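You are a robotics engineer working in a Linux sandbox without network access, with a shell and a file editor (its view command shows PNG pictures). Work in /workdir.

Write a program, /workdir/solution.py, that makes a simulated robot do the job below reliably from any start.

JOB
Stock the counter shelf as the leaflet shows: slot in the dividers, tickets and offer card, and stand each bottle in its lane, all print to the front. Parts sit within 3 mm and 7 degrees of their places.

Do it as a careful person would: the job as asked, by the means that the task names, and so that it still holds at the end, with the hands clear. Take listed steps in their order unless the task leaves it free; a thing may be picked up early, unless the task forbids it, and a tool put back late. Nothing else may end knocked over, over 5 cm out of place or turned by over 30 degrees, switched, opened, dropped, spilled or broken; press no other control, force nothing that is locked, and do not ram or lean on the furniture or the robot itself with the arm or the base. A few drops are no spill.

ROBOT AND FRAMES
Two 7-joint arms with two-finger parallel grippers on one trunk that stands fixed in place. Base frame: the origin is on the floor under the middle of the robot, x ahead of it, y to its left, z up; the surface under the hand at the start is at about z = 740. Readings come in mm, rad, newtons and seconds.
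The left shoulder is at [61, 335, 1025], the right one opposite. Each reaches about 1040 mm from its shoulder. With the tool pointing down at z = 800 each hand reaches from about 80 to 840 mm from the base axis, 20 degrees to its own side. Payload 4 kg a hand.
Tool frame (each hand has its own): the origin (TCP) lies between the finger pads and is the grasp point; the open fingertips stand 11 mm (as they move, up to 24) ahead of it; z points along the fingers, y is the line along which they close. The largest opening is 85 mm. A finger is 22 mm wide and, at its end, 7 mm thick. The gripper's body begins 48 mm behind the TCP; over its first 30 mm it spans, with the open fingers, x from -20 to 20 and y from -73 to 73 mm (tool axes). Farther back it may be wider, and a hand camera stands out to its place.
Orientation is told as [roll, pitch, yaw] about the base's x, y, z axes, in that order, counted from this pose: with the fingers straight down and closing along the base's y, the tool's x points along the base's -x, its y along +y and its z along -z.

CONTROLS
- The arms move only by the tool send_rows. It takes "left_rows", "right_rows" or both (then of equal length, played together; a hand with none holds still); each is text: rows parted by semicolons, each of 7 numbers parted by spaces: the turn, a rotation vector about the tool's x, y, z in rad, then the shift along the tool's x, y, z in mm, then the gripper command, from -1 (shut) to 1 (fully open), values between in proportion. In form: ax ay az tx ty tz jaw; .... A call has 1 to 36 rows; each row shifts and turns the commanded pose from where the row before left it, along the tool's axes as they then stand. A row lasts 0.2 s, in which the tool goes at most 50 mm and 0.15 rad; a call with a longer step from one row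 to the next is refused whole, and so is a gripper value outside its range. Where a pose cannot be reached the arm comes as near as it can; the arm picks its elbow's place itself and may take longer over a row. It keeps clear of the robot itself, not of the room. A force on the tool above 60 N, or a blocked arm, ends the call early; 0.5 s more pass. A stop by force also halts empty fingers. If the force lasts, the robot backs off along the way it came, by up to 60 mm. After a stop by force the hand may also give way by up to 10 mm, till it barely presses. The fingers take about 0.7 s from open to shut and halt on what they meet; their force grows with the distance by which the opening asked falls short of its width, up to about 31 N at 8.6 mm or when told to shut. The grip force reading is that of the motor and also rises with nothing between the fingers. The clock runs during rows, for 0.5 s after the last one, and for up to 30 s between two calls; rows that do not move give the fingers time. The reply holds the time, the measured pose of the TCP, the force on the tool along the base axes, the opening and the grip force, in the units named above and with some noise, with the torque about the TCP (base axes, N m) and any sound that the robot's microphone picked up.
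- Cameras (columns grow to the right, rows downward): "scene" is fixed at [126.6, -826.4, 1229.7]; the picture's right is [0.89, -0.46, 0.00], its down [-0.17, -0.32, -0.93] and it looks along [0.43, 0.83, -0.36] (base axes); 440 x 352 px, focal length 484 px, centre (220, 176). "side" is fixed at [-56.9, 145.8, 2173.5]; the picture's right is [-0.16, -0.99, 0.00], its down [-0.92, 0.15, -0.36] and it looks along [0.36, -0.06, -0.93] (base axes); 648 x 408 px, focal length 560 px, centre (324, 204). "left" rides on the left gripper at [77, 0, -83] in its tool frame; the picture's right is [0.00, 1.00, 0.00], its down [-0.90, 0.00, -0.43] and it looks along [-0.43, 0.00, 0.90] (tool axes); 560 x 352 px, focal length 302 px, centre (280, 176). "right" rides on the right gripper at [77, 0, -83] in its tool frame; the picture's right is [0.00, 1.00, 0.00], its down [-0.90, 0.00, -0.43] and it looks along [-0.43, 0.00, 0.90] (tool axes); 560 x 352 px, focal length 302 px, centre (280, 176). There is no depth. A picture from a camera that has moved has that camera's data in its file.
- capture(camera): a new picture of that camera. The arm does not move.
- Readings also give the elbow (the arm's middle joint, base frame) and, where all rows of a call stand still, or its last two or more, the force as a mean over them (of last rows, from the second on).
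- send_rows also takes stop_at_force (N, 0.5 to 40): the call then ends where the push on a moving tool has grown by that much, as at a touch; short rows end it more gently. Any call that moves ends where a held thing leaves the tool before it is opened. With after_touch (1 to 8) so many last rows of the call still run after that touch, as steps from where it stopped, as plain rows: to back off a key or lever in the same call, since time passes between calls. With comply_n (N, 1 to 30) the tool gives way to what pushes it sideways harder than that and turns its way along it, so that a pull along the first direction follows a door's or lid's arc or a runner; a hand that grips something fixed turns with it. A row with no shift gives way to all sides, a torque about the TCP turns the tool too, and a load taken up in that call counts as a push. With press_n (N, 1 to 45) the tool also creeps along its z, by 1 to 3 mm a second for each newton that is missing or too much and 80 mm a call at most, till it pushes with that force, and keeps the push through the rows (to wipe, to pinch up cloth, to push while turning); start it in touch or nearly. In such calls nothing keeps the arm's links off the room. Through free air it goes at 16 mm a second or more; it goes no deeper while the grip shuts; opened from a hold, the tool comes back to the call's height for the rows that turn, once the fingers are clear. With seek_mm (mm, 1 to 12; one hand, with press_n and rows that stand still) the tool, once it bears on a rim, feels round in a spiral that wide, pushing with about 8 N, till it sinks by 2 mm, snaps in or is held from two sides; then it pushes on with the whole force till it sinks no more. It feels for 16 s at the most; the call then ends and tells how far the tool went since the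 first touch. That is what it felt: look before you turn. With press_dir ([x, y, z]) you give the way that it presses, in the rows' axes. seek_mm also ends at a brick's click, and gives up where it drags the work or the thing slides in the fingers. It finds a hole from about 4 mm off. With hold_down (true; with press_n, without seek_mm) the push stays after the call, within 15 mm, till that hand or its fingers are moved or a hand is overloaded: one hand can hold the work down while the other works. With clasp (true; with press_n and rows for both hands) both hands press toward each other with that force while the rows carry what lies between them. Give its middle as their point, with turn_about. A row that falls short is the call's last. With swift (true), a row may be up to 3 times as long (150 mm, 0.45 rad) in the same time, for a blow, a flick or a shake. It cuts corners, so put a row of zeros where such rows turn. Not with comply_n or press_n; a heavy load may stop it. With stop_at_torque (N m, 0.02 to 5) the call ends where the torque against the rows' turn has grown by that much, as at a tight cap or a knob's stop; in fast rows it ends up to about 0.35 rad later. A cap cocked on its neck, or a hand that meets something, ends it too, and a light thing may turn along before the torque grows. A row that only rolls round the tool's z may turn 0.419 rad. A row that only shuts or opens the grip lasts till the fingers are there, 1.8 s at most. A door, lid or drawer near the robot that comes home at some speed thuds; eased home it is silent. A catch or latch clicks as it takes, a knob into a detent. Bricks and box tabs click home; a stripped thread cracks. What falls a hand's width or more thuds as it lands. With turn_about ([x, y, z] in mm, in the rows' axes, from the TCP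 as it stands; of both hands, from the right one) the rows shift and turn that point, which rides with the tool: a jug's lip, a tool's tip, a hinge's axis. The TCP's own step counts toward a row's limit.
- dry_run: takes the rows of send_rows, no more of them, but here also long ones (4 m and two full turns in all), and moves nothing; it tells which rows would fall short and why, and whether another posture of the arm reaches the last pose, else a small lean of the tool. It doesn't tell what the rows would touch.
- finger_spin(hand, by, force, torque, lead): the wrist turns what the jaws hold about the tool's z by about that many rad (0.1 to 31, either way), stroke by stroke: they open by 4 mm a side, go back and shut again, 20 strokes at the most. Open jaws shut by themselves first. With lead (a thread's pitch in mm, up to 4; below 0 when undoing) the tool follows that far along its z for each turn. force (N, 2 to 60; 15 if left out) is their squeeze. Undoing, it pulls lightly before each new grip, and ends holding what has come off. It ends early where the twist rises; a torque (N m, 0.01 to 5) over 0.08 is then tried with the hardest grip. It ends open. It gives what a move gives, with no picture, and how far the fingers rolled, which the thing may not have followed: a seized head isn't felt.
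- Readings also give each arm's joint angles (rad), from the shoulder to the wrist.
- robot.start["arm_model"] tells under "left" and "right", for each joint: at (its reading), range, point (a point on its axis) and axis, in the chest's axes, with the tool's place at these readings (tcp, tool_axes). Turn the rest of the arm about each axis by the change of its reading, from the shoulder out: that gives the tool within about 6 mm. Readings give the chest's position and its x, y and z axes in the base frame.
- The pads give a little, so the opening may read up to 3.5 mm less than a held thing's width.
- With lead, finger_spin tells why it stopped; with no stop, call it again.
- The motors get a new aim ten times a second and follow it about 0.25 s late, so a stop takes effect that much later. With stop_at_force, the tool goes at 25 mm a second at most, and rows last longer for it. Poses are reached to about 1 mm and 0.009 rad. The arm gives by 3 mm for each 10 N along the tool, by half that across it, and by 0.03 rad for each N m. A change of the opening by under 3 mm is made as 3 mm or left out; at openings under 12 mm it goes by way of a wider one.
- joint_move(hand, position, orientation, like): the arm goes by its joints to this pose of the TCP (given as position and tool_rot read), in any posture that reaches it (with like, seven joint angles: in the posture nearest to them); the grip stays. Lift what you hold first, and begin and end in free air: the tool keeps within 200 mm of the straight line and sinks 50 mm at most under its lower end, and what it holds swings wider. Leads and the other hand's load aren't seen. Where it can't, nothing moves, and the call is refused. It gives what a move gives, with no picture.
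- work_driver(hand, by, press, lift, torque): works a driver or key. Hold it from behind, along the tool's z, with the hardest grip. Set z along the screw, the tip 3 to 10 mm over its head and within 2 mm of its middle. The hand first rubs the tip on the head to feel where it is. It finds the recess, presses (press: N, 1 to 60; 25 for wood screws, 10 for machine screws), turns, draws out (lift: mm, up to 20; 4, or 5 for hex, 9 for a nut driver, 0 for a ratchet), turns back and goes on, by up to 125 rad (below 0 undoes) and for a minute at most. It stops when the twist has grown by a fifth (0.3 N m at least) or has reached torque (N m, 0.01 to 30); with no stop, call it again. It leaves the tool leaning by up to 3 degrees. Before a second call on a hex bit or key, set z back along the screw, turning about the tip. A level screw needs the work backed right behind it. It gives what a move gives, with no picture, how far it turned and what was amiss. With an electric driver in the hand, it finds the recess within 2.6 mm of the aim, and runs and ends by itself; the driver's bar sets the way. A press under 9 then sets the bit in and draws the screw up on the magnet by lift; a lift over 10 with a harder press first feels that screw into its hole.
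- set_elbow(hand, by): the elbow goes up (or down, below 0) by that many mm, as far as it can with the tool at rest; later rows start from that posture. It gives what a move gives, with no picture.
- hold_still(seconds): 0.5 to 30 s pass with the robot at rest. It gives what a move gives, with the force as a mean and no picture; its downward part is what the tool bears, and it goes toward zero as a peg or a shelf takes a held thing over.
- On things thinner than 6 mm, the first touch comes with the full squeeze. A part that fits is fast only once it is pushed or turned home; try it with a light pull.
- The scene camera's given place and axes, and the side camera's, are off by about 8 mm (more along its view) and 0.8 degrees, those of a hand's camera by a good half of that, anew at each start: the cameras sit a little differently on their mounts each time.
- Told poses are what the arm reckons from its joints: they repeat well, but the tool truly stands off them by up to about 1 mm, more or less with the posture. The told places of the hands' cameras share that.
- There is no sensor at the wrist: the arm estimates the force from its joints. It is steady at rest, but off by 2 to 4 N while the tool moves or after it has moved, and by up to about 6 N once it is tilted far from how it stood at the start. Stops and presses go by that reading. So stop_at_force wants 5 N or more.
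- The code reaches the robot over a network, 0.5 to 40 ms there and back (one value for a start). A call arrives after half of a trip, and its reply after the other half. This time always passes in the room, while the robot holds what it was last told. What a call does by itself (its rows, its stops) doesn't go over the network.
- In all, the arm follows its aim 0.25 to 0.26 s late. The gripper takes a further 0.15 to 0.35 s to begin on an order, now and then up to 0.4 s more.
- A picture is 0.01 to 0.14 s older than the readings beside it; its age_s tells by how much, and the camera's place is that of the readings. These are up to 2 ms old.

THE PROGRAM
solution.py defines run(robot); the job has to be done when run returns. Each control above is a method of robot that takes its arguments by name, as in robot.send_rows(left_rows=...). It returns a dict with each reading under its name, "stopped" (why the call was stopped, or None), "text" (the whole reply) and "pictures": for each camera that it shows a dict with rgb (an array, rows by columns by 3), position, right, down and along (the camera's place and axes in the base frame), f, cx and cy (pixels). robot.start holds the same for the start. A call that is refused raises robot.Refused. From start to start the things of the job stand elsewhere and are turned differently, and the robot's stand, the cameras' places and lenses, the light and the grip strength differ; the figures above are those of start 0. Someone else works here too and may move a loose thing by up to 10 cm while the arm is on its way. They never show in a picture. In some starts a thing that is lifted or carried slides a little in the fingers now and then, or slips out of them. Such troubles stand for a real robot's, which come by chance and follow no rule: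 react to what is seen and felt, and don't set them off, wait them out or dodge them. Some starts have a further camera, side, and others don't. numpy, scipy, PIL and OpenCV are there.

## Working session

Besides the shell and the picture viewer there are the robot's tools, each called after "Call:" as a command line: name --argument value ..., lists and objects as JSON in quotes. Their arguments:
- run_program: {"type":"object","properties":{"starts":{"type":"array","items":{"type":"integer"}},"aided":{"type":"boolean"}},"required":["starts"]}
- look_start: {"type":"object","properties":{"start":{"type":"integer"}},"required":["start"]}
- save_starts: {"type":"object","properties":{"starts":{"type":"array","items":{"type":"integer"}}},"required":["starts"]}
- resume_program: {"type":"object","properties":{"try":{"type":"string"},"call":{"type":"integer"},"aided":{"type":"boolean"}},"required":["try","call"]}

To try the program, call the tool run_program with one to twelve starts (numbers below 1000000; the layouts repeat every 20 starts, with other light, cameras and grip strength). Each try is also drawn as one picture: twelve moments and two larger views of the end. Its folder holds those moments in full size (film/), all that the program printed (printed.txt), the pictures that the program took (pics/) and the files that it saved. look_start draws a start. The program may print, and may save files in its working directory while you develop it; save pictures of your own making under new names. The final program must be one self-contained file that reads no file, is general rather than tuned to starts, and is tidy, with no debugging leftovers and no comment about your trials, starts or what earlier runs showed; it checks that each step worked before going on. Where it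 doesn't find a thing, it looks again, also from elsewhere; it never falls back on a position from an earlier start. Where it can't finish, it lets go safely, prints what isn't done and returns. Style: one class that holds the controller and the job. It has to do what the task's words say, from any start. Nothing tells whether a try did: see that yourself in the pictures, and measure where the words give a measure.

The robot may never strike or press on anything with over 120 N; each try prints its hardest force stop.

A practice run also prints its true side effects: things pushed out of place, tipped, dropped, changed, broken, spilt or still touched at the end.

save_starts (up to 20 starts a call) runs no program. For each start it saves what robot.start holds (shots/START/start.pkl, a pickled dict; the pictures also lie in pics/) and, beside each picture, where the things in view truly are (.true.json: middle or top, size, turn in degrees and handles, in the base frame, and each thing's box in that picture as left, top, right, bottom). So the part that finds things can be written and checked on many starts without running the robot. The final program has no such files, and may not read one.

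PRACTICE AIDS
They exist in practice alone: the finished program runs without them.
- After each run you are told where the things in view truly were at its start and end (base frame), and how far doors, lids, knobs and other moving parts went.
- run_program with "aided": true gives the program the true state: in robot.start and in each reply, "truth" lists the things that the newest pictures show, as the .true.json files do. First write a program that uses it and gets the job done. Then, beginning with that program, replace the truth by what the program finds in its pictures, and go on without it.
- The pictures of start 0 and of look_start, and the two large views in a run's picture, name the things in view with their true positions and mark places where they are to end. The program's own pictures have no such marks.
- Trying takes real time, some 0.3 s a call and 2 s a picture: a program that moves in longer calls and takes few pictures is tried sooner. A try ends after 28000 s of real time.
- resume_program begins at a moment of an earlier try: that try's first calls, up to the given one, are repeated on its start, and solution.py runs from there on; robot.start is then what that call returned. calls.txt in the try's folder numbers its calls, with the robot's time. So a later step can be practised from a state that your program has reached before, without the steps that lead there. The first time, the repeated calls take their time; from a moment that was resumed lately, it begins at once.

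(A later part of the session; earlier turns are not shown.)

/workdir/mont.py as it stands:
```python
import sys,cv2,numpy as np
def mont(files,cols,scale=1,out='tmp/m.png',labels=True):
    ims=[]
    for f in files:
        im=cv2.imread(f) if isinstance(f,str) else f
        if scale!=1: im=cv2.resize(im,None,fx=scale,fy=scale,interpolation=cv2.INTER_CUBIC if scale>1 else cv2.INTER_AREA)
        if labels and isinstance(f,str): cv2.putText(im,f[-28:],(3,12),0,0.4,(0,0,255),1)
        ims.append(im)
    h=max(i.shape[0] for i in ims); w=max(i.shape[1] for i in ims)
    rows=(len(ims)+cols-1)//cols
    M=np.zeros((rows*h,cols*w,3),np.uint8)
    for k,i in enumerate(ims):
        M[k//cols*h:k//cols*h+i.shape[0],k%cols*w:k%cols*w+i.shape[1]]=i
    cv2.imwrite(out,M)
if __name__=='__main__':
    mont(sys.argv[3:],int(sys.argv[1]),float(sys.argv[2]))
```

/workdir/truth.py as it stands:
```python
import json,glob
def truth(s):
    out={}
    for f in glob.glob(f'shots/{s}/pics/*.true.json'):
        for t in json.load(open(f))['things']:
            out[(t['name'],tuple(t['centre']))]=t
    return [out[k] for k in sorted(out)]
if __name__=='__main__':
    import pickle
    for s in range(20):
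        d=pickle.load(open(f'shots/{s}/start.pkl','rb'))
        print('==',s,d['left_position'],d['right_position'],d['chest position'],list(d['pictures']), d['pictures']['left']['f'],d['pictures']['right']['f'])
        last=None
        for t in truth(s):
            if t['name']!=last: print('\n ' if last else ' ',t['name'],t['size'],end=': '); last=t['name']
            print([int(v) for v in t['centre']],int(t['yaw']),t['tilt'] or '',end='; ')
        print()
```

View /workdir/tmp/m1.png

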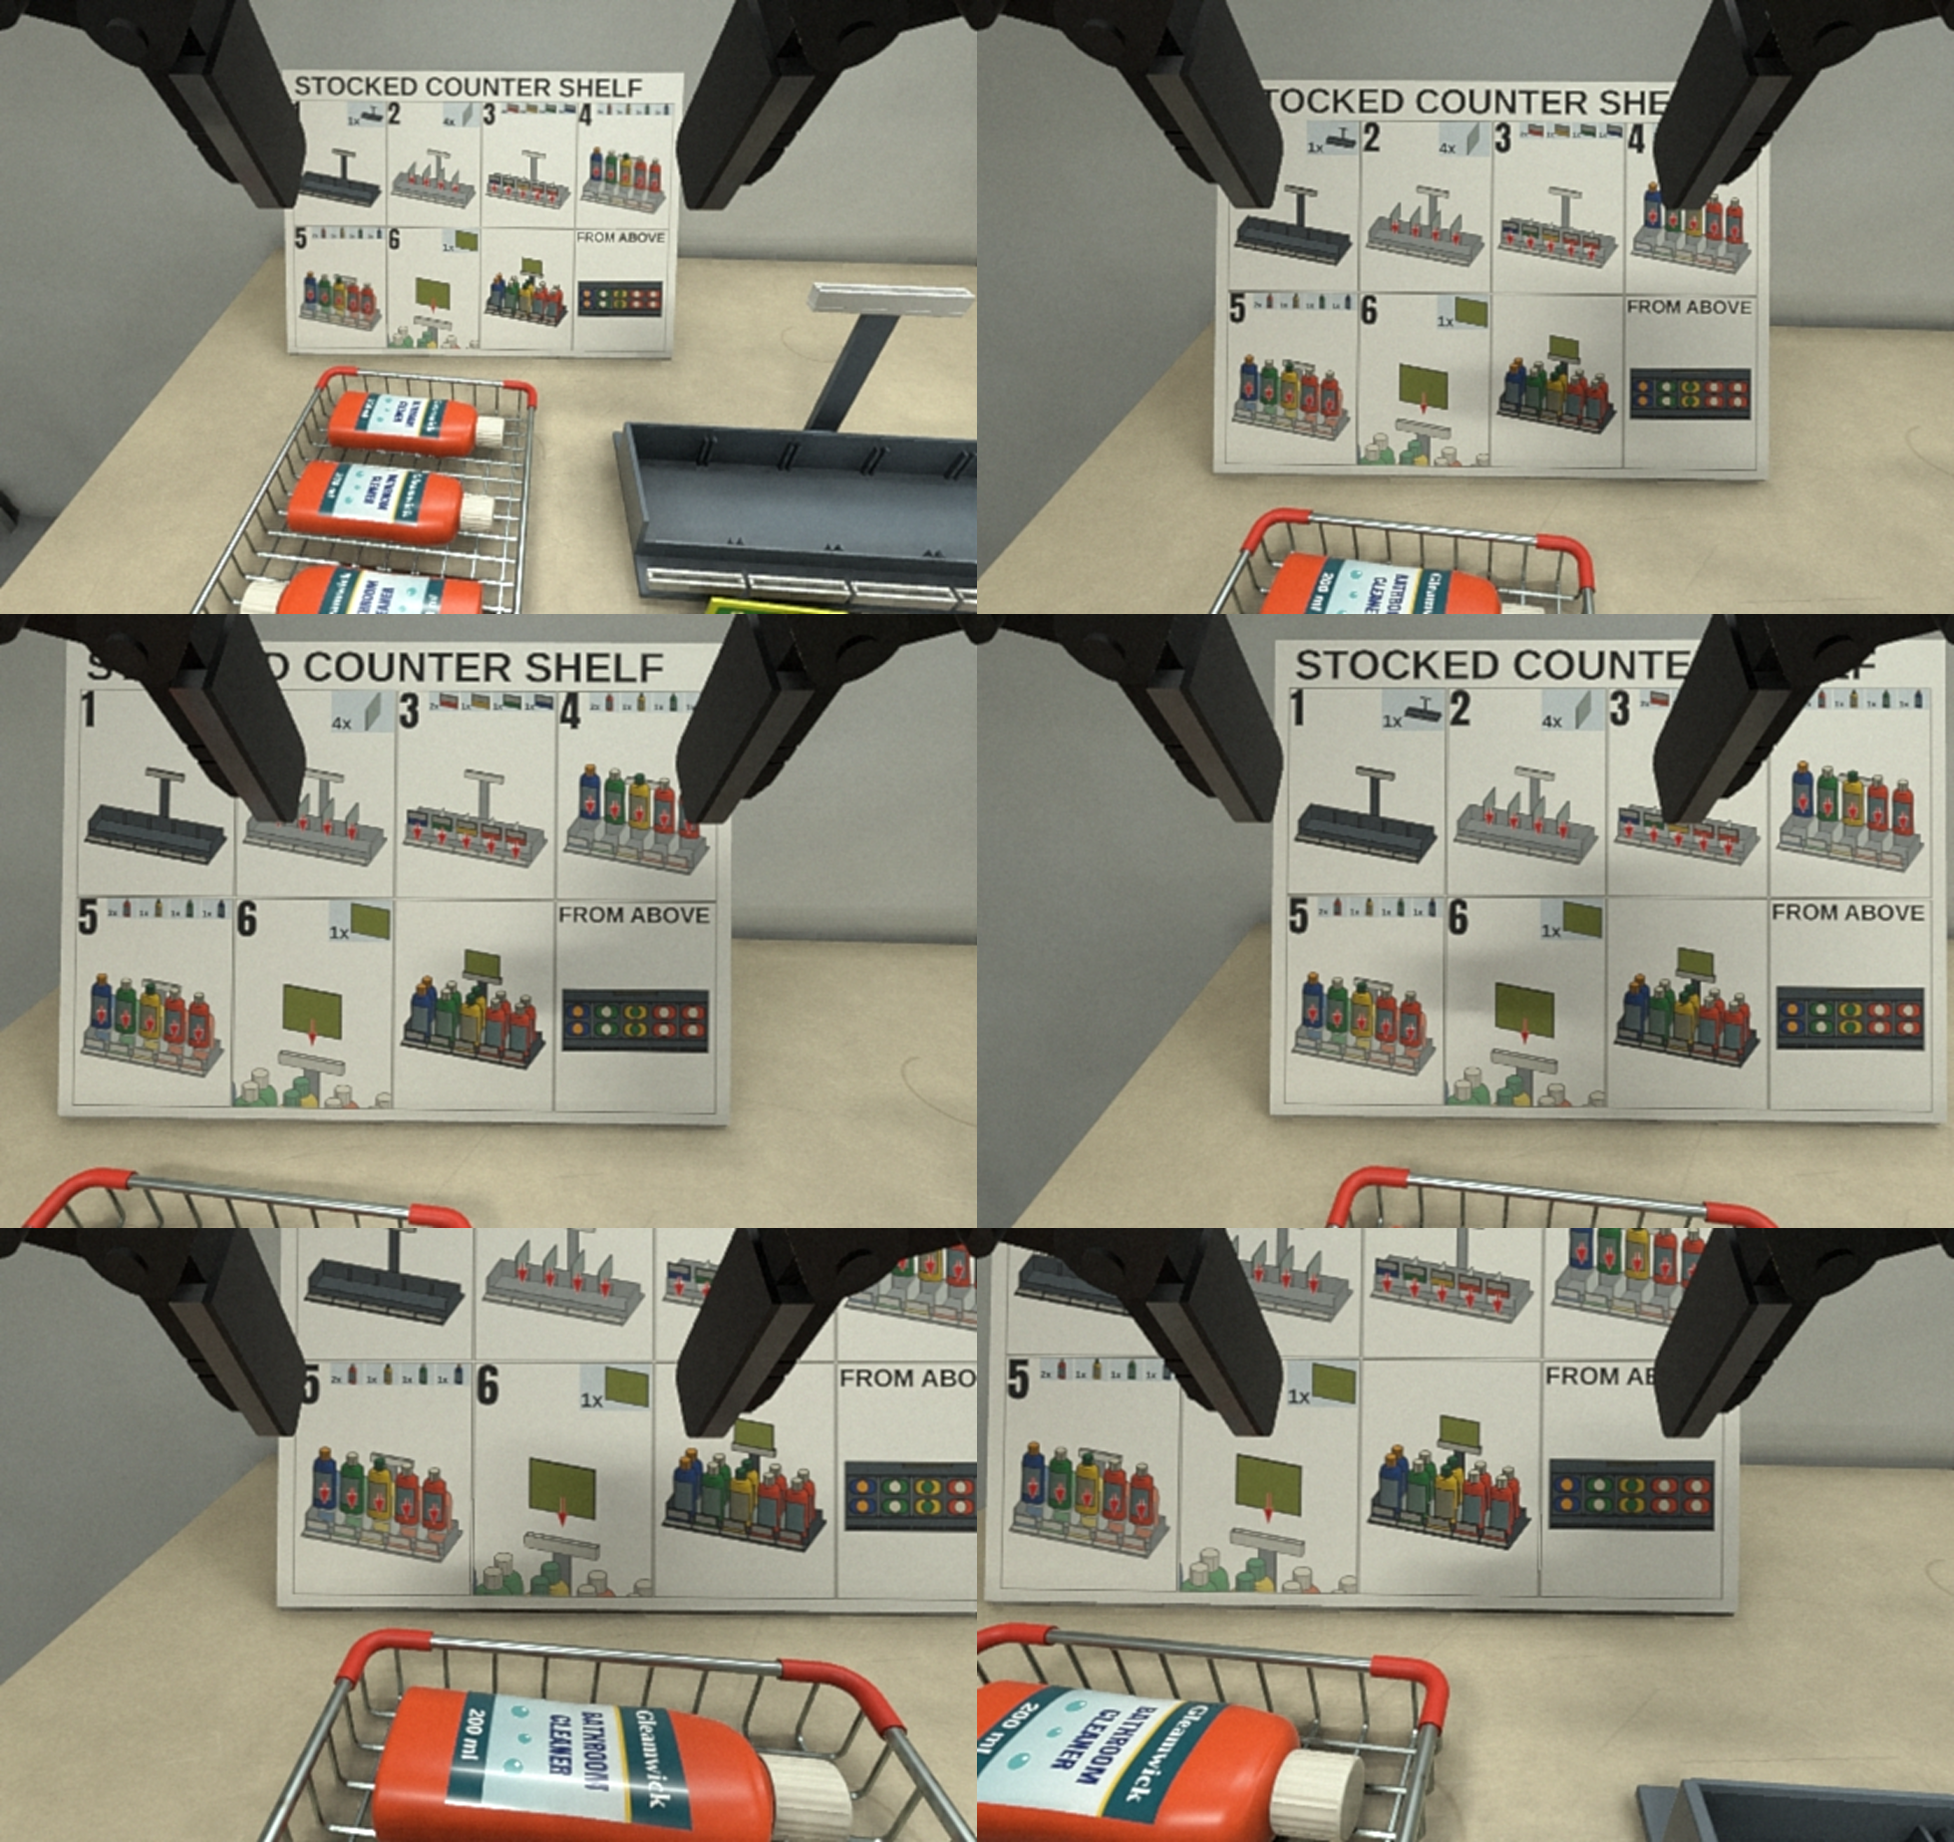

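View /workdir/tmp/m2.png

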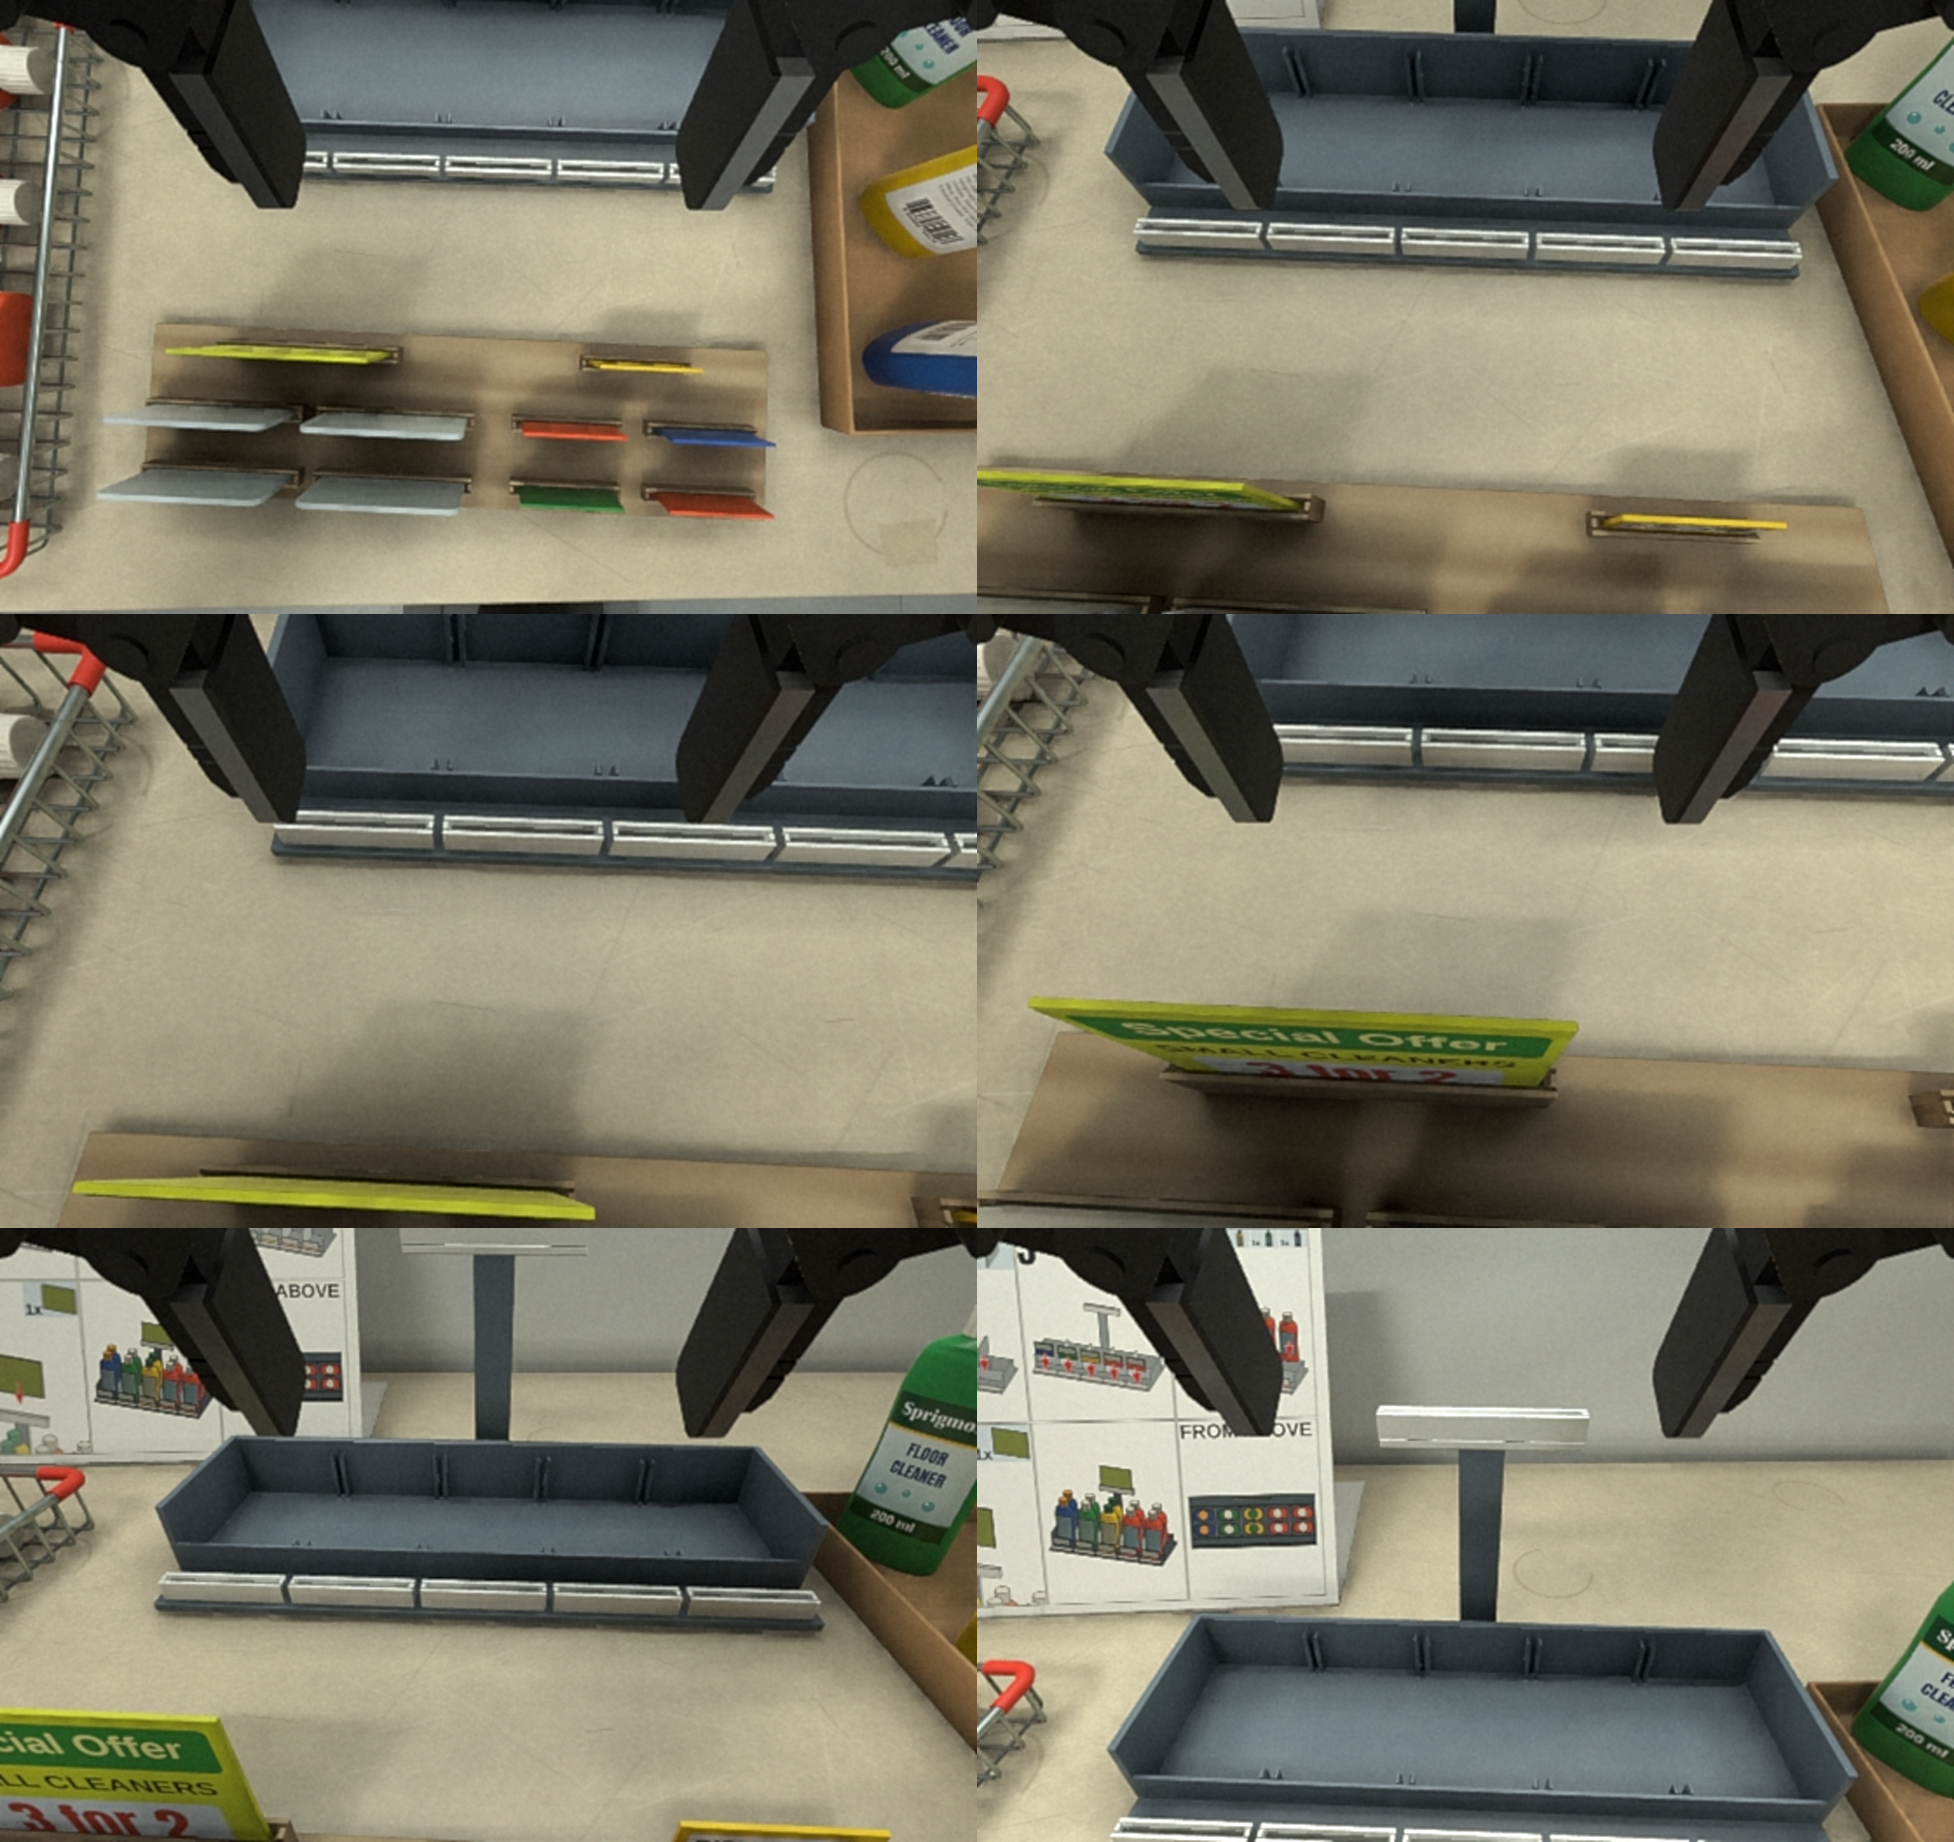

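View /workdir/tmp/m3.png

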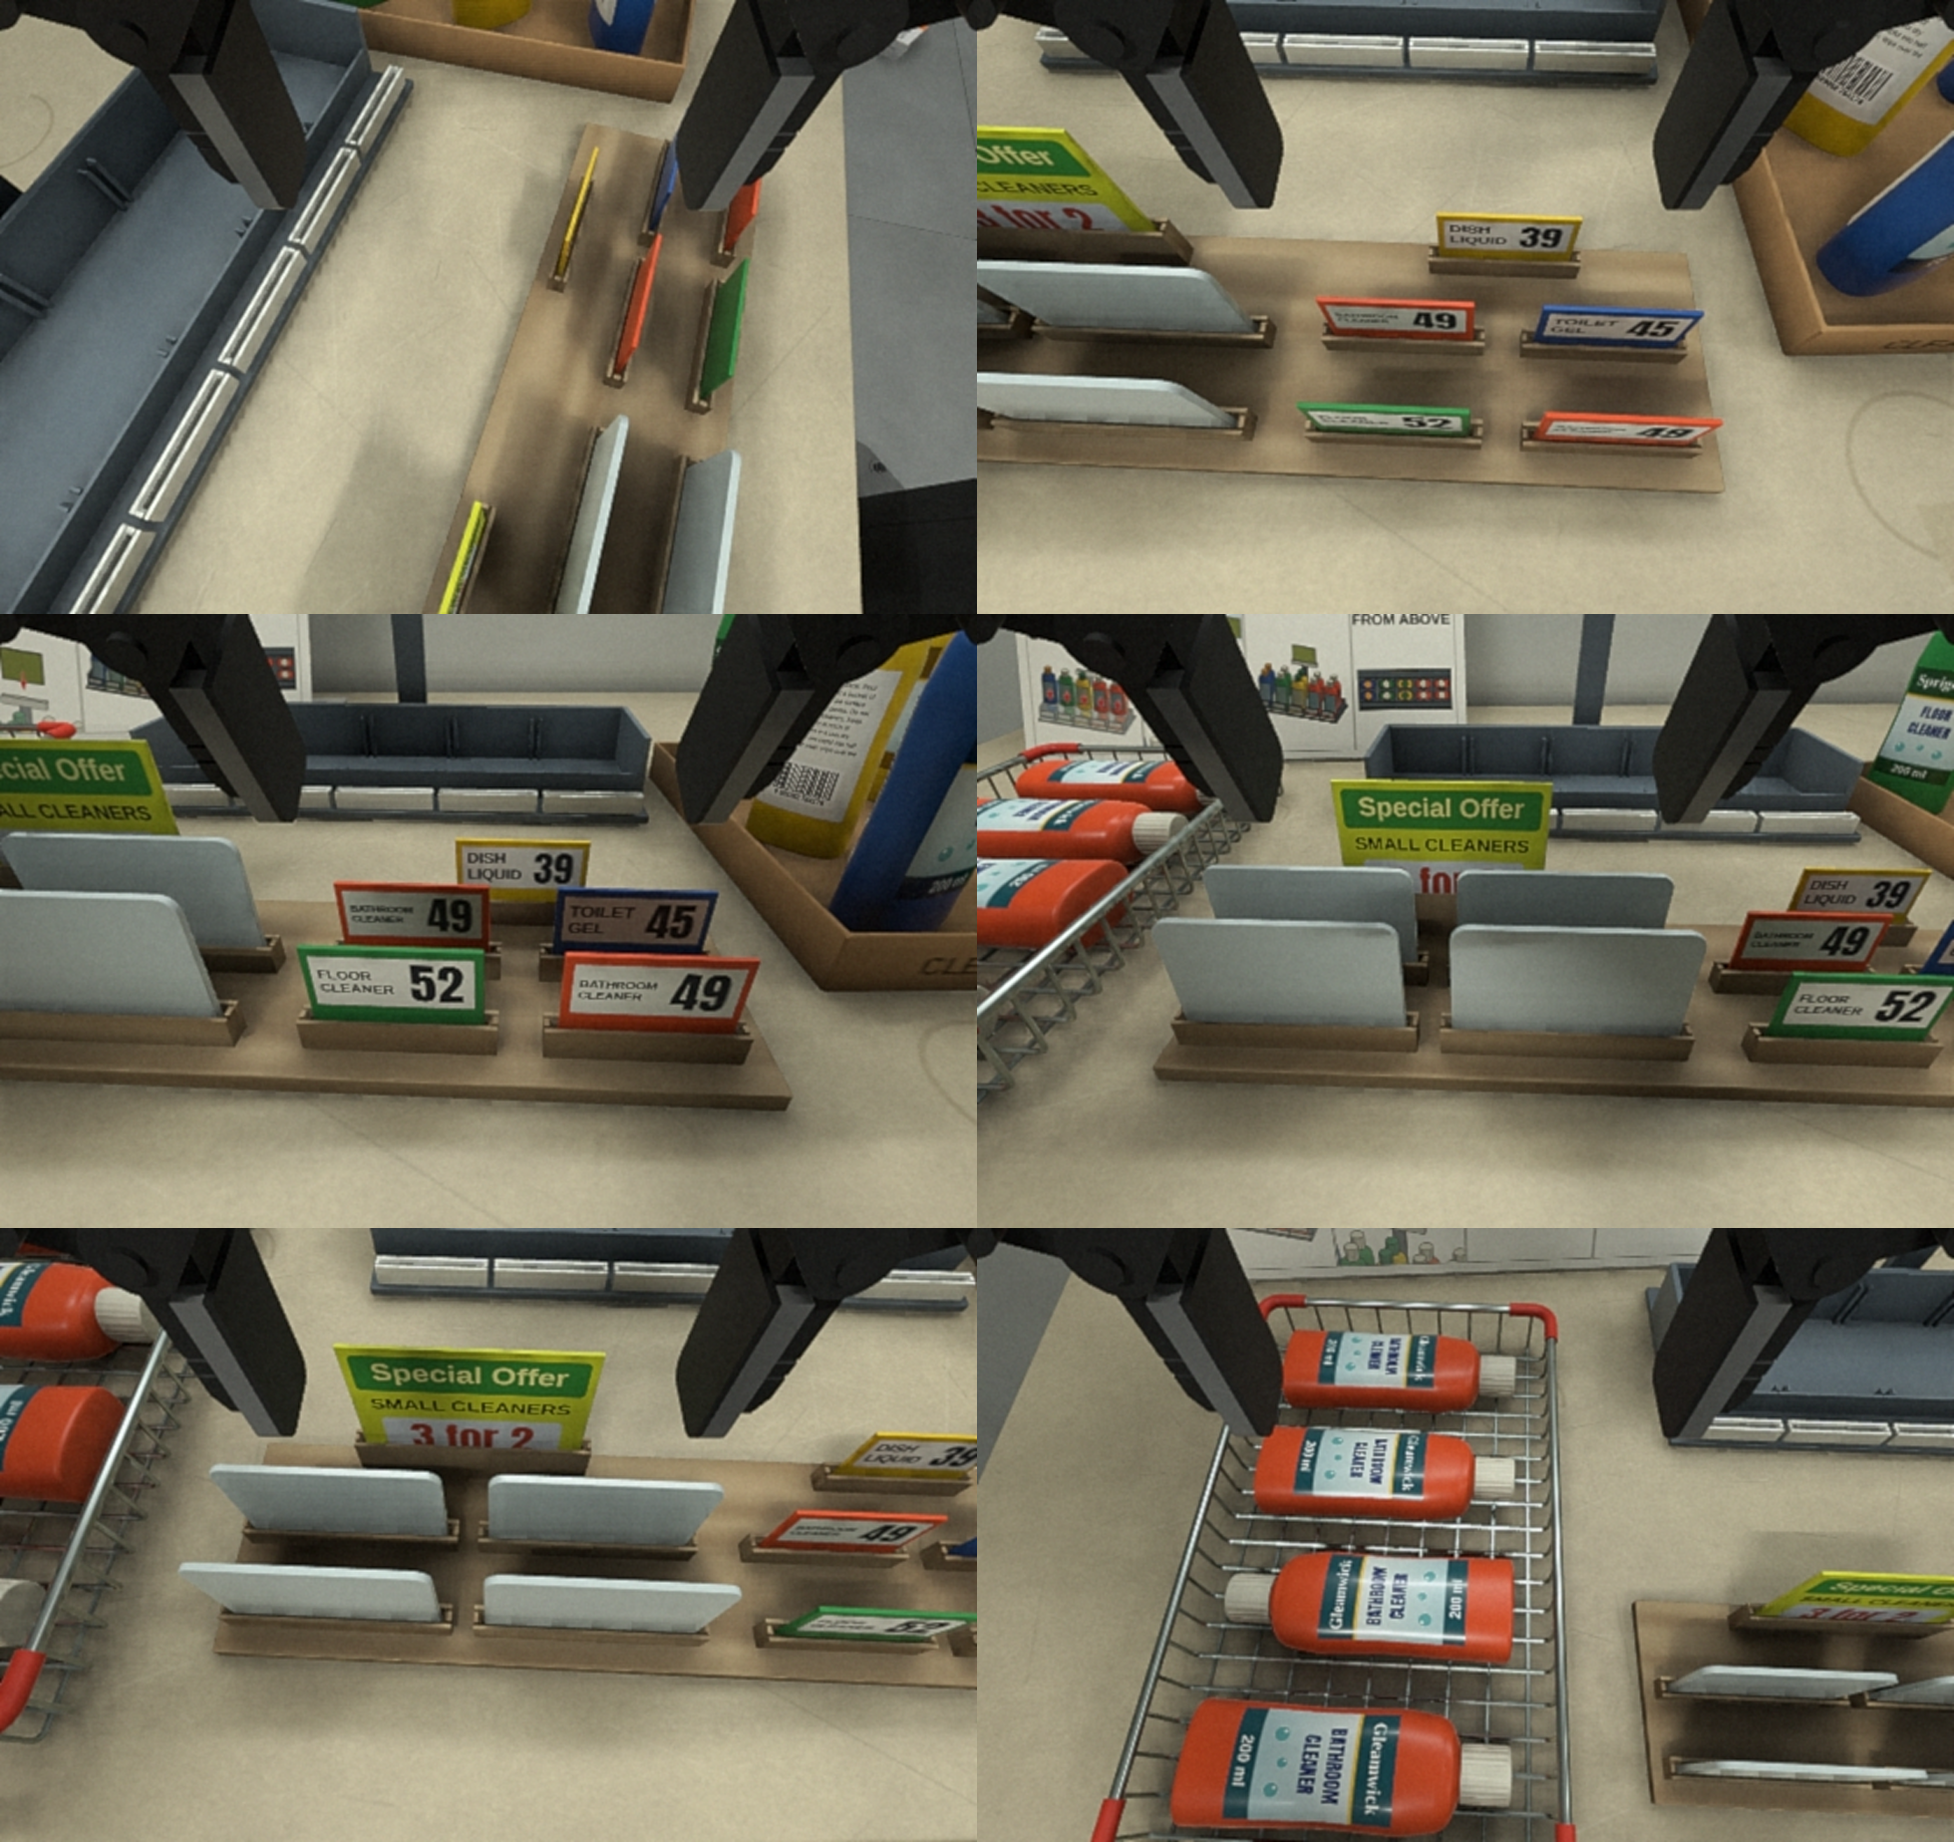

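```bash
cd /workdir
cat > kin.py <<'E'
import numpy as np,pickle
from scipy.spatial.transform import Rotation as Rot
def rodr(a,t):
    K=np.array([[0,-a[2],a[1]],[a[2],0,-a[0]],[-a[1],a[0],0]])
    return np.eye(3)+np.sin(t)*K+(1-np.cos(t))*K@K
def fk(m,q):
    R=np.eye(3); p=np.zeros(3); P=[];A=[]
    for a,c,d in zip(np.array(m['axis']),np.array(m['point']),np.array(q)-m['at']):
        a=a/np.linalg.norm(a)
        P.append(R@c+p);A.append(R@a)
        Q=rodr(a,d); p=p+R@(c-Q@c); R=R@Q
    return R@np.array(m['tcp'])+p, R@np.array(m['tool_axes']).T, np.array(P),np.array(A)
if __name__=='__main__':
    np.set_printoptions(precision=3,suppress=True,linewidth=150)
    for s in (0,1,5):
        d=pickle.load(open(f'shots/{s}/start.pkl','rb'))
        for h in ('left','right'):
            m=d['arm_model'][h]
            p,R,P,A=fk(m,np.zeros(7))
            print(s,h,p,R.T.ravel()); 
            if s==0: print(np.c_[P,A])
E
python3 kin.py; python3 - <<'E'
import pickle
s=pickle.load(open('/workdir/runs/003_start1/shots.pkl','rb'))
print(s[0].keys()); print({k:v for k,v in s[0].items() if k not in('rgb','reply')})
E
```

```text
0 left [  59.984  328.602 1044.71 ] [-1.  0. -0. -0. -1. -0. -0. -0.  1.]
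[[  60.     330.    -128.4      0.       0.      -1.   ]
 [  59.963  335.323    0.       0.       1.       0.   ]
 [  59.969  341.745  210.357   -0.       0.       1.   ]
 [  59.967  335.357  420.808    0.       1.      -0.   ]
 [  60.037  329.013  629.2      0.       0.       1.   ]
 [  59.985  328.862  735.207    0.       1.       0.   ]
 [  59.971  328.658  902.709   -0.      -0.       1.   ]]
0 right [  59.974 -328.666 1044.565] [-1.  0. -0. -0. -1.  0. -0.  0.  1.]
[[  60.    -330.    -128.4      0.       0.       1.   ]
 [  59.95  -335.353    0.      -0.       1.       0.   ]
 [  59.978 -341.705  210.395   -0.      -0.      -1.   ]
 [  59.97  -335.404  420.768   -0.       1.      -0.   ]
 [  59.942 -328.955  629.161   -0.       0.      -1.   ]
 [  59.999 -328.779  735.064   -0.       1.      -0.   ]
 [  59.965 -328.627  902.464    0.      -0.      -1.   ]]
1 left [  59.861  328.619 1044.7  ] [-1. -0. -0.  0. -1. -0. -0. -0.  1.]
1 right [  60.077 -328.767 1044.658] [-1.  0.  0. -0. -1. -0.  0. -0.  1.]
5 left [  59.85   328.69  1044.565] [-1. -0. -0.  0. -1.  0. -0.  0.  1.]
5 right [  59.761 -328.722 1044.65 ] [-1.  0. -0. -0. -1. -0. -0. -0.  1.]
dict_keys(['position', 'right', 'down', 'along', 'f', 'cx', 'cy', 'age_s', 'rgb', 'tag', 'hand', 'reply'])
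{'position': array([ 372.7,  300.8, 1114.3]), 'right': array([ 6.0e-04,  1.0e+00, -1.5e-03]), 'down': array([0.5697, 0.0009, 0.8219]), 'along': array([ 0.8219, -0.0013, -0.5697]), 'f': 301.6, 'cx': 280.0, 'cy': 176.0, 'age_s': 0.094, 'tag': '', 'hand': 'left'}
```

```bash
cd /workdir; cat > base.py <<'E'
import numpy as np, cv2, pickle, time, os
from scipy.spatial.transform import Rotation as Rot
np.set_printoptions(precision=2,suppress=True,linewidth=160)
R0=np.diag([-1.,1.,-1.])
CAMP=np.array([77.,0,-83.]); CAMA=np.array([-0.429,0,0.9033])
def ori(yaw=0,lx=0,ly=0):
    "yaw, then fingers lean toward +x by lx and toward +y by ly (deg)"
    return Rot.from_rotvec([ly,-lx,0],degrees=True).as_matrix()@Rot.from_euler('z',yaw,degrees=True).as_matrix()@R0
class Ex:
    def __init__(s,robot):
        s.r=robot; s.last=robot.start; s.jaw={'left':1,'right':1}; s.shots=[]; s.o={'left':np.zeros(3),'right':np.zeros(3)}
        s.truth=robot.start.get('truth',[])
    def pose(s,h):
        return np.array(s.last[h+'_position'],float), Rot.from_euler('xyz',s.last[h+'_tool_rot']).as_matrix()@R0
    def rows(s,h,way,step=45,turn=0.14,jaw=None):
        p,R=s.pose(h); out=[]; o=s.o[h]
        if jaw is not None: s.jaw[h]=jaw
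        for q,O in way:
            q=np.array(q,float); O=np.array(O,float)
            n=max(1,int(np.ceil(max(np.linalg.norm(q-p)/step,np.radians(np.linalg.norm(O-o))/turn*1.1))))
            d=(q-p)/n
            for i in range(n):
                Q=ori(*(o+(O-o)*(i+1)/n)); rv=Rot.from_matrix(R.T@Q).as_rotvec()
                a=np.linalg.norm(rv)
                if a>0.149: rv*=0.149/a
                out.append(' '.join('%.5f'%v for v in [*rv,*(R.T@d),s.jaw[h]]))
                R=R@Rot.from_rotvec(rv).as_matrix()
            p=q;o=O
        s.o[h]=o
        return out
    def go(s,h,*way,step=45,turn=0.14,jaw=None,still=0,**kw):
        rows=s.rows(h,way,step,turn,jaw)+['0 0 0 0 0 0 %f'%s.jaw[h]]*still
        for i in range(0,len(rows),36):
            s.last=s.r.send_rows(**{h+'_rows':';'.join(rows[i:i+36])},**kw)
            if s.last['stopped']: print('STOP',s.last['stopped']); break
        p,R=s.pose(h)
        print(h,'t',s.last['t'],'p',p,'err',np.round(p-way[-1][0],1),np.round(np.degrees(Rot.from_matrix(R@ori(*way[-1][1]).T).as_rotvec()),2),'F',s.last[h+'_ft_force'],'w',s.last[h+'_grip_width'],s.last[h+'_joint angles'])
    def snap(s,h,tag=''):
        r=s.r.capture(camera=h)
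        d=dict(r['pictures'][h]); d['tag']=tag; d['hand']=h; d['truth']=r.get('truth'); d['last']={k:v for k,v in s.last.items() if k not in('pictures','truth','text','arm_model')}
        if d['truth']: s.truth=d['truth']
        s.shots.append(d); return d
    def view(s,h,target,dist,o,tag='',still=2):
        p=np.array(target,float)-ori(*o)@(CAMA*dist+CAMP)
        s.go(h,(p,o),still=still); return s.snap(h,tag)
    def save(s):
        pickle.dump(s.shots,open('shots.pkl','wb'))
    def thing(s,name):
        return [t for t in s.truth if name in t['name']]
E
cat > e2.py <<'E'
def run(robot):
    e=Ex(robot); L='left'; Rr='right'
    e.go(Rr,([400,-450,1080],(0,0,0)))
    e.go(L,([500,20,980],(0,0,0))); e.snap(L)
    e.go(L,([450,20,900],(0,0,0))); e.snap(L)
    t=[x for x in e.thing('counter')][0]; print(t)
    c=np.array(t['centre']); c[2]=0; a=t['yaw']+90
    Rs=Rot.from_euler('z',a,degrees=True).as_matrix()
    W=lambda x,y,z: c+Rs@[x,y,0]+[0,0,z]
    for h,sg in ((L,1),(Rr,-1)):
        e.go(h,(W(-60,0,1000),(0,0,0)))
        for yaw in (0,45,90,135,180):
            e.view(h,W(0,0,760),360,(a+sg*yaw,0,0),'far')
        e.go(h,(W(-60,0,1000),(sg*90,0,0)))
        e.go(h,(W(-90,0,1000),(0,0,0)))
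        e.view(h,W(0,0,760),300,(a,20,0),'front')
        # close ups
        for y in (100*sg,30*sg):
            e.go(h,(W(-45,y,830),(a,0,0)),still=2); e.snap(h,'close')
            e.go(h,(W(10,y,830),(a,0,0)),still=2); e.snap(h,'close')
        e.go(h,(W(-10,0,860),(a+sg*45,0,0)))
        for y in (100*sg,0):
            e.go(h,(W(-65,y,815),(a+sg*90,0,0)),still=2); e.snap(h,'holders')
        e.go(h,(W(-10,64*sg,830),(a+sg*90,0,0)),still=2); e.snap(h,'side')
        e.go(h,(W(-10,100*sg,860),(a+sg*90,0,0)))
        e.go(h,(W(-30,100*sg,830),(a+sg*180,0,0)),still=2); e.snap(h,'back')
        e.go(h,(W(-75,100*sg,830),(a+sg*180,0,0)),still=2); e.snap(h,'back')
        e.go(h,(W(-75,100*sg,960),(a+sg*180,0,0)))
        e.go(h,(W(60,0,955),(a+sg*90,0,0)),still=2); e.snap(h,'post')
        e.go(h,(W(70,0,955),(a,0,0)),still=2); e.snap(h,'post')
        e.go(h,(W(50,0,960),(a,30,0)),still=2); e.snap(h,'post')
        e.go(h,([400,sg*400,1080],(0,0,0)))
    e.save()
E
cat base.py e2.py > solution.py
```

```text
(no output)
```

Call:
run_program --starts '[11]' --aided true

```text
start 11: the program ran to its end; ended at 110 s after 91 calls; force stops 0; side effects: none; picture: runs/004_start11/film.png
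truly, at the start (base frame, mm): counter shelf middle [503.0, 23.0, 827.0], turned -87.0 degrees; shelf divider middle [306.0, 137.0, 776.0], turned -87.0 degrees; shelf divider middle [344.0, 138.0, 776.0], turned -87.0 degrees; shelf divider middle [311.0, 35.0, 776.0], turned -87.0 degrees; shelf divider middle [349.0, 37.0, 776.0], turned -87.0 degrees; shelf ticket middle [358.0, -145.0, 768.0], turned -87.0 degrees; shelf ticket middle [316.0, -67.0, 768.0], turned -87.0 degrees; shelf ticket middle [394.0, -104.0, 768.0], turned -87.0 degrees; shelf ticket middle [320.0, -147.0, 768.0], turned -87.0 degrees; shelf ticket middle [354.0, -65.0, 768.0], turned -87.0 degrees; special offer card middle [385.0, 89.0, 787.0], turned -87.0 degrees; small toilet gel bottle middle [414.0, -263.0, 819.0], turned -65.0 degrees; small toilet gel bottle middle [507.0, -351.0, 819.0], turned 115.0 degrees; small floor cleaner bottle middle [413.0, -369.0, 819.0], turned 11.0 degrees; small floor cleaner bottle middle [584.0, -249.0, 819.0], turned -120.0 degrees; small dish liquid bottle middle [499.0, -256.0, 819.0], turned 45.0 degrees
truly, at the end (base frame, mm): counter shelf middle [503.0, 23.0, 827.0], turned -87.0 degrees; shelf divider middle [300.0, 135.0, 776.0], turned -86.0 degrees; shelf divider middle [338.0, 137.0, 776.0], turned -87.0 degrees; shelf divider middle [306.0, 33.0, 776.0], turned -87.0 degrees; shelf divider middle [344.0, 36.0, 776.0], turned -87.0 degrees; shelf ticket middle [355.0, -146.0, 768.0], turned -86.0 degrees; shelf ticket middle [313.0, -68.0, 768.0], turned -86.0 degrees; shelf ticket middle [390.0, -104.0, 768.0], turned -86.0 degrees; shelf ticket middle [317.0, -148.0, 768.0], turned -86.0 degrees; shelf ticket middle [350.0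, -66.0, 768.0], turned -86.0 degrees; special offer card middle [378.0, 88.0, 798.0], turned -86.0 degrees; small toilet gel bottle middle [414.0, -263.0, 819.0], turned -65.0 degrees; small toilet gel bottle middle [507.0, -351.0, 819.0], turned 115.0 degrees; small floor cleaner bottle middle [413.0, -369.0, 819.0], turned 11.0 degrees; small floor cleaner bottle middle [584.0, -249.0, 819.0], turned -120.0 degrees; small dish liquid bottle middle [499.0, -256.0, 819.0], turned 45.0 degrees
-1.3, 2.6] w 85.2 [0.354, 0.641, -0.998, 1.808, 1.018, 1.089, 1.407]
right t 80.5 p [462.7 -79.7 830. ] err [-0.6 -0.5  0. ] [-0.01  0.17 -0.08] F [0.2, -2.2, 1.0] w 85.2 [-0.031, 0.918, -1.03, 1.688, 0.883, 1.075, 1.906]
right t 81.9 p [518.3 -76.2 829.8] err [ 0.1  0.1 -0.2] [-0.01  0.11 -0.08] F [0.0, -1.1, 1.1] w 85.2 [-0.014, 0.986, -1.009, 1.499, 0.88, 1.157, 2.033]
right t 83.2 p [459.9  -9.6 830.2] err [ 0.3 -0.3  0.2] [-0.01  0.11 -0.02] F [1.8, -0.1, 1.3] w 85.2 [0.14, 0.969, -1.016, 1.545, 0.88, 1.138, 1.845]
right t 84.5 p [513.3  -6.3 829.5] err [-1.3  0.1 -0.5] [-0.07 -0.81  0.21] F [-3.5, -1.8, -0.2] w 85.2 [0.148, 1.025, -0.993, 1.382, 0.89, 1.197, 1.963]
right t 86.8 p [495.3  22.5 861.5] err [2.3 0.  1.5] [-0.03  0.57 -0.28] F [0.1, -0.9, 1.5] w 85.2 [0.262, 0.935, -0.862, 1.312, 0.702, 1.213, 1.243]
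right t 89.0 p [443.4 -80.3 815.1] err [ 0.1 -0.   0.1] [ 0.11  0.01 -0.2 ] F [0.0, -0.8, 0.6] w 85.2 [0.157, 0.752, -0.654, 1.77, 0.599, 0.826, 0.522]
right t 90.6 p [437.3  19.6 814.8] err [-0.8  0.  -0.2] [ 0.01 -0.11  0.2 ] F [0.1, -0.5, 2.4] w 85.2 [0.374, 0.846, -0.648, 1.56, 0.597, 0.939, 0.407]
right t 91.9 p [496.4 -41.7 829.9] err [ 0.  -0.3 -0.1] [ 0.01 -0.11  0.2 ] F [0.4, -0.9, 0.9] w 85.2 [0.208, 0.841, -0.665, 1.515, 0.585, 0.991, 0.588]
right t 92.8 p [498.3 -77.  860.1] err [0.1 0.4 0.1] [ 0.01 -0.11 -0.2 ] F [1.3, 0.8, 0.9] w 85.2 [0.119, 0.77, -0.695, 1.55, 0.55, 1.025, 0.653]
right t 96.3 p [478.4 -78.6 830. ] err [ 0.1 -0.2  0. ] [-0.13  0.28  0.01] F [0.8, -2.1, 0.8] w 85.2 [0.361, 0.691, -0.279, 1.651, 0.236, 0.838, -0.686]
right t 97.6 p [433.4 -80.6 830.2] err [0.1 0.2 0.2] [-0.    0.06  0.01] F [0.5, -2.4, -0.1] w 85.2 [0.4, 0.623, -0.276, 1.794, 0.234, 0.757, -0.745]
right t 98.7 p [433.2 -81.2 960.9] err [-0.1 -0.4  0.9] [ 0.   0.  -0.1] F [1.5, -2.2, 1.8] w 85.2 [0.363, 0.433, -0.321, 1.618, 0.148, 1.115, -0.67]
right t 102.2 p [562.7  26.4 953.4] err [-0.2  0.3 -1.6] [-0.01  0.11  0.03] F [1.1, -1.7, 1.7] w 85.2 [0.382, 0.89, -0.623, 0.899, 0.471, 1.47, 0.763]
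right t 105.8 p [573.1  26.8 954.7] err [ 0.2  0.1 -0.3] [-0.21 -0.3  -0.08] F [0.1, -0.2, 3.0] w 85.2 [0.316, 0.977, -0.902, 0.846, 0.714, 1.557, 2.248]
right t 107.7 p [552.7  25.7 960.6] err [-0.2  0.1  0.6] [0.19 0.35 0.32] F [0.4, -0.2, 0.9] w 85.2 [0.346, 0.677, -0.778, 1.525, 1.075, 1.03, 1.705]
right t 110.4 p [ 397.7 -399.  1078.8] err [-2.3  1.  -1.2] [ 0.29 -0.52 -0.17] F [1.0, 0.3, 1.4] w 85.2 [-1.286, 0.461, -1.583, 1.644, 0.459, 1.499, 2.812]
```

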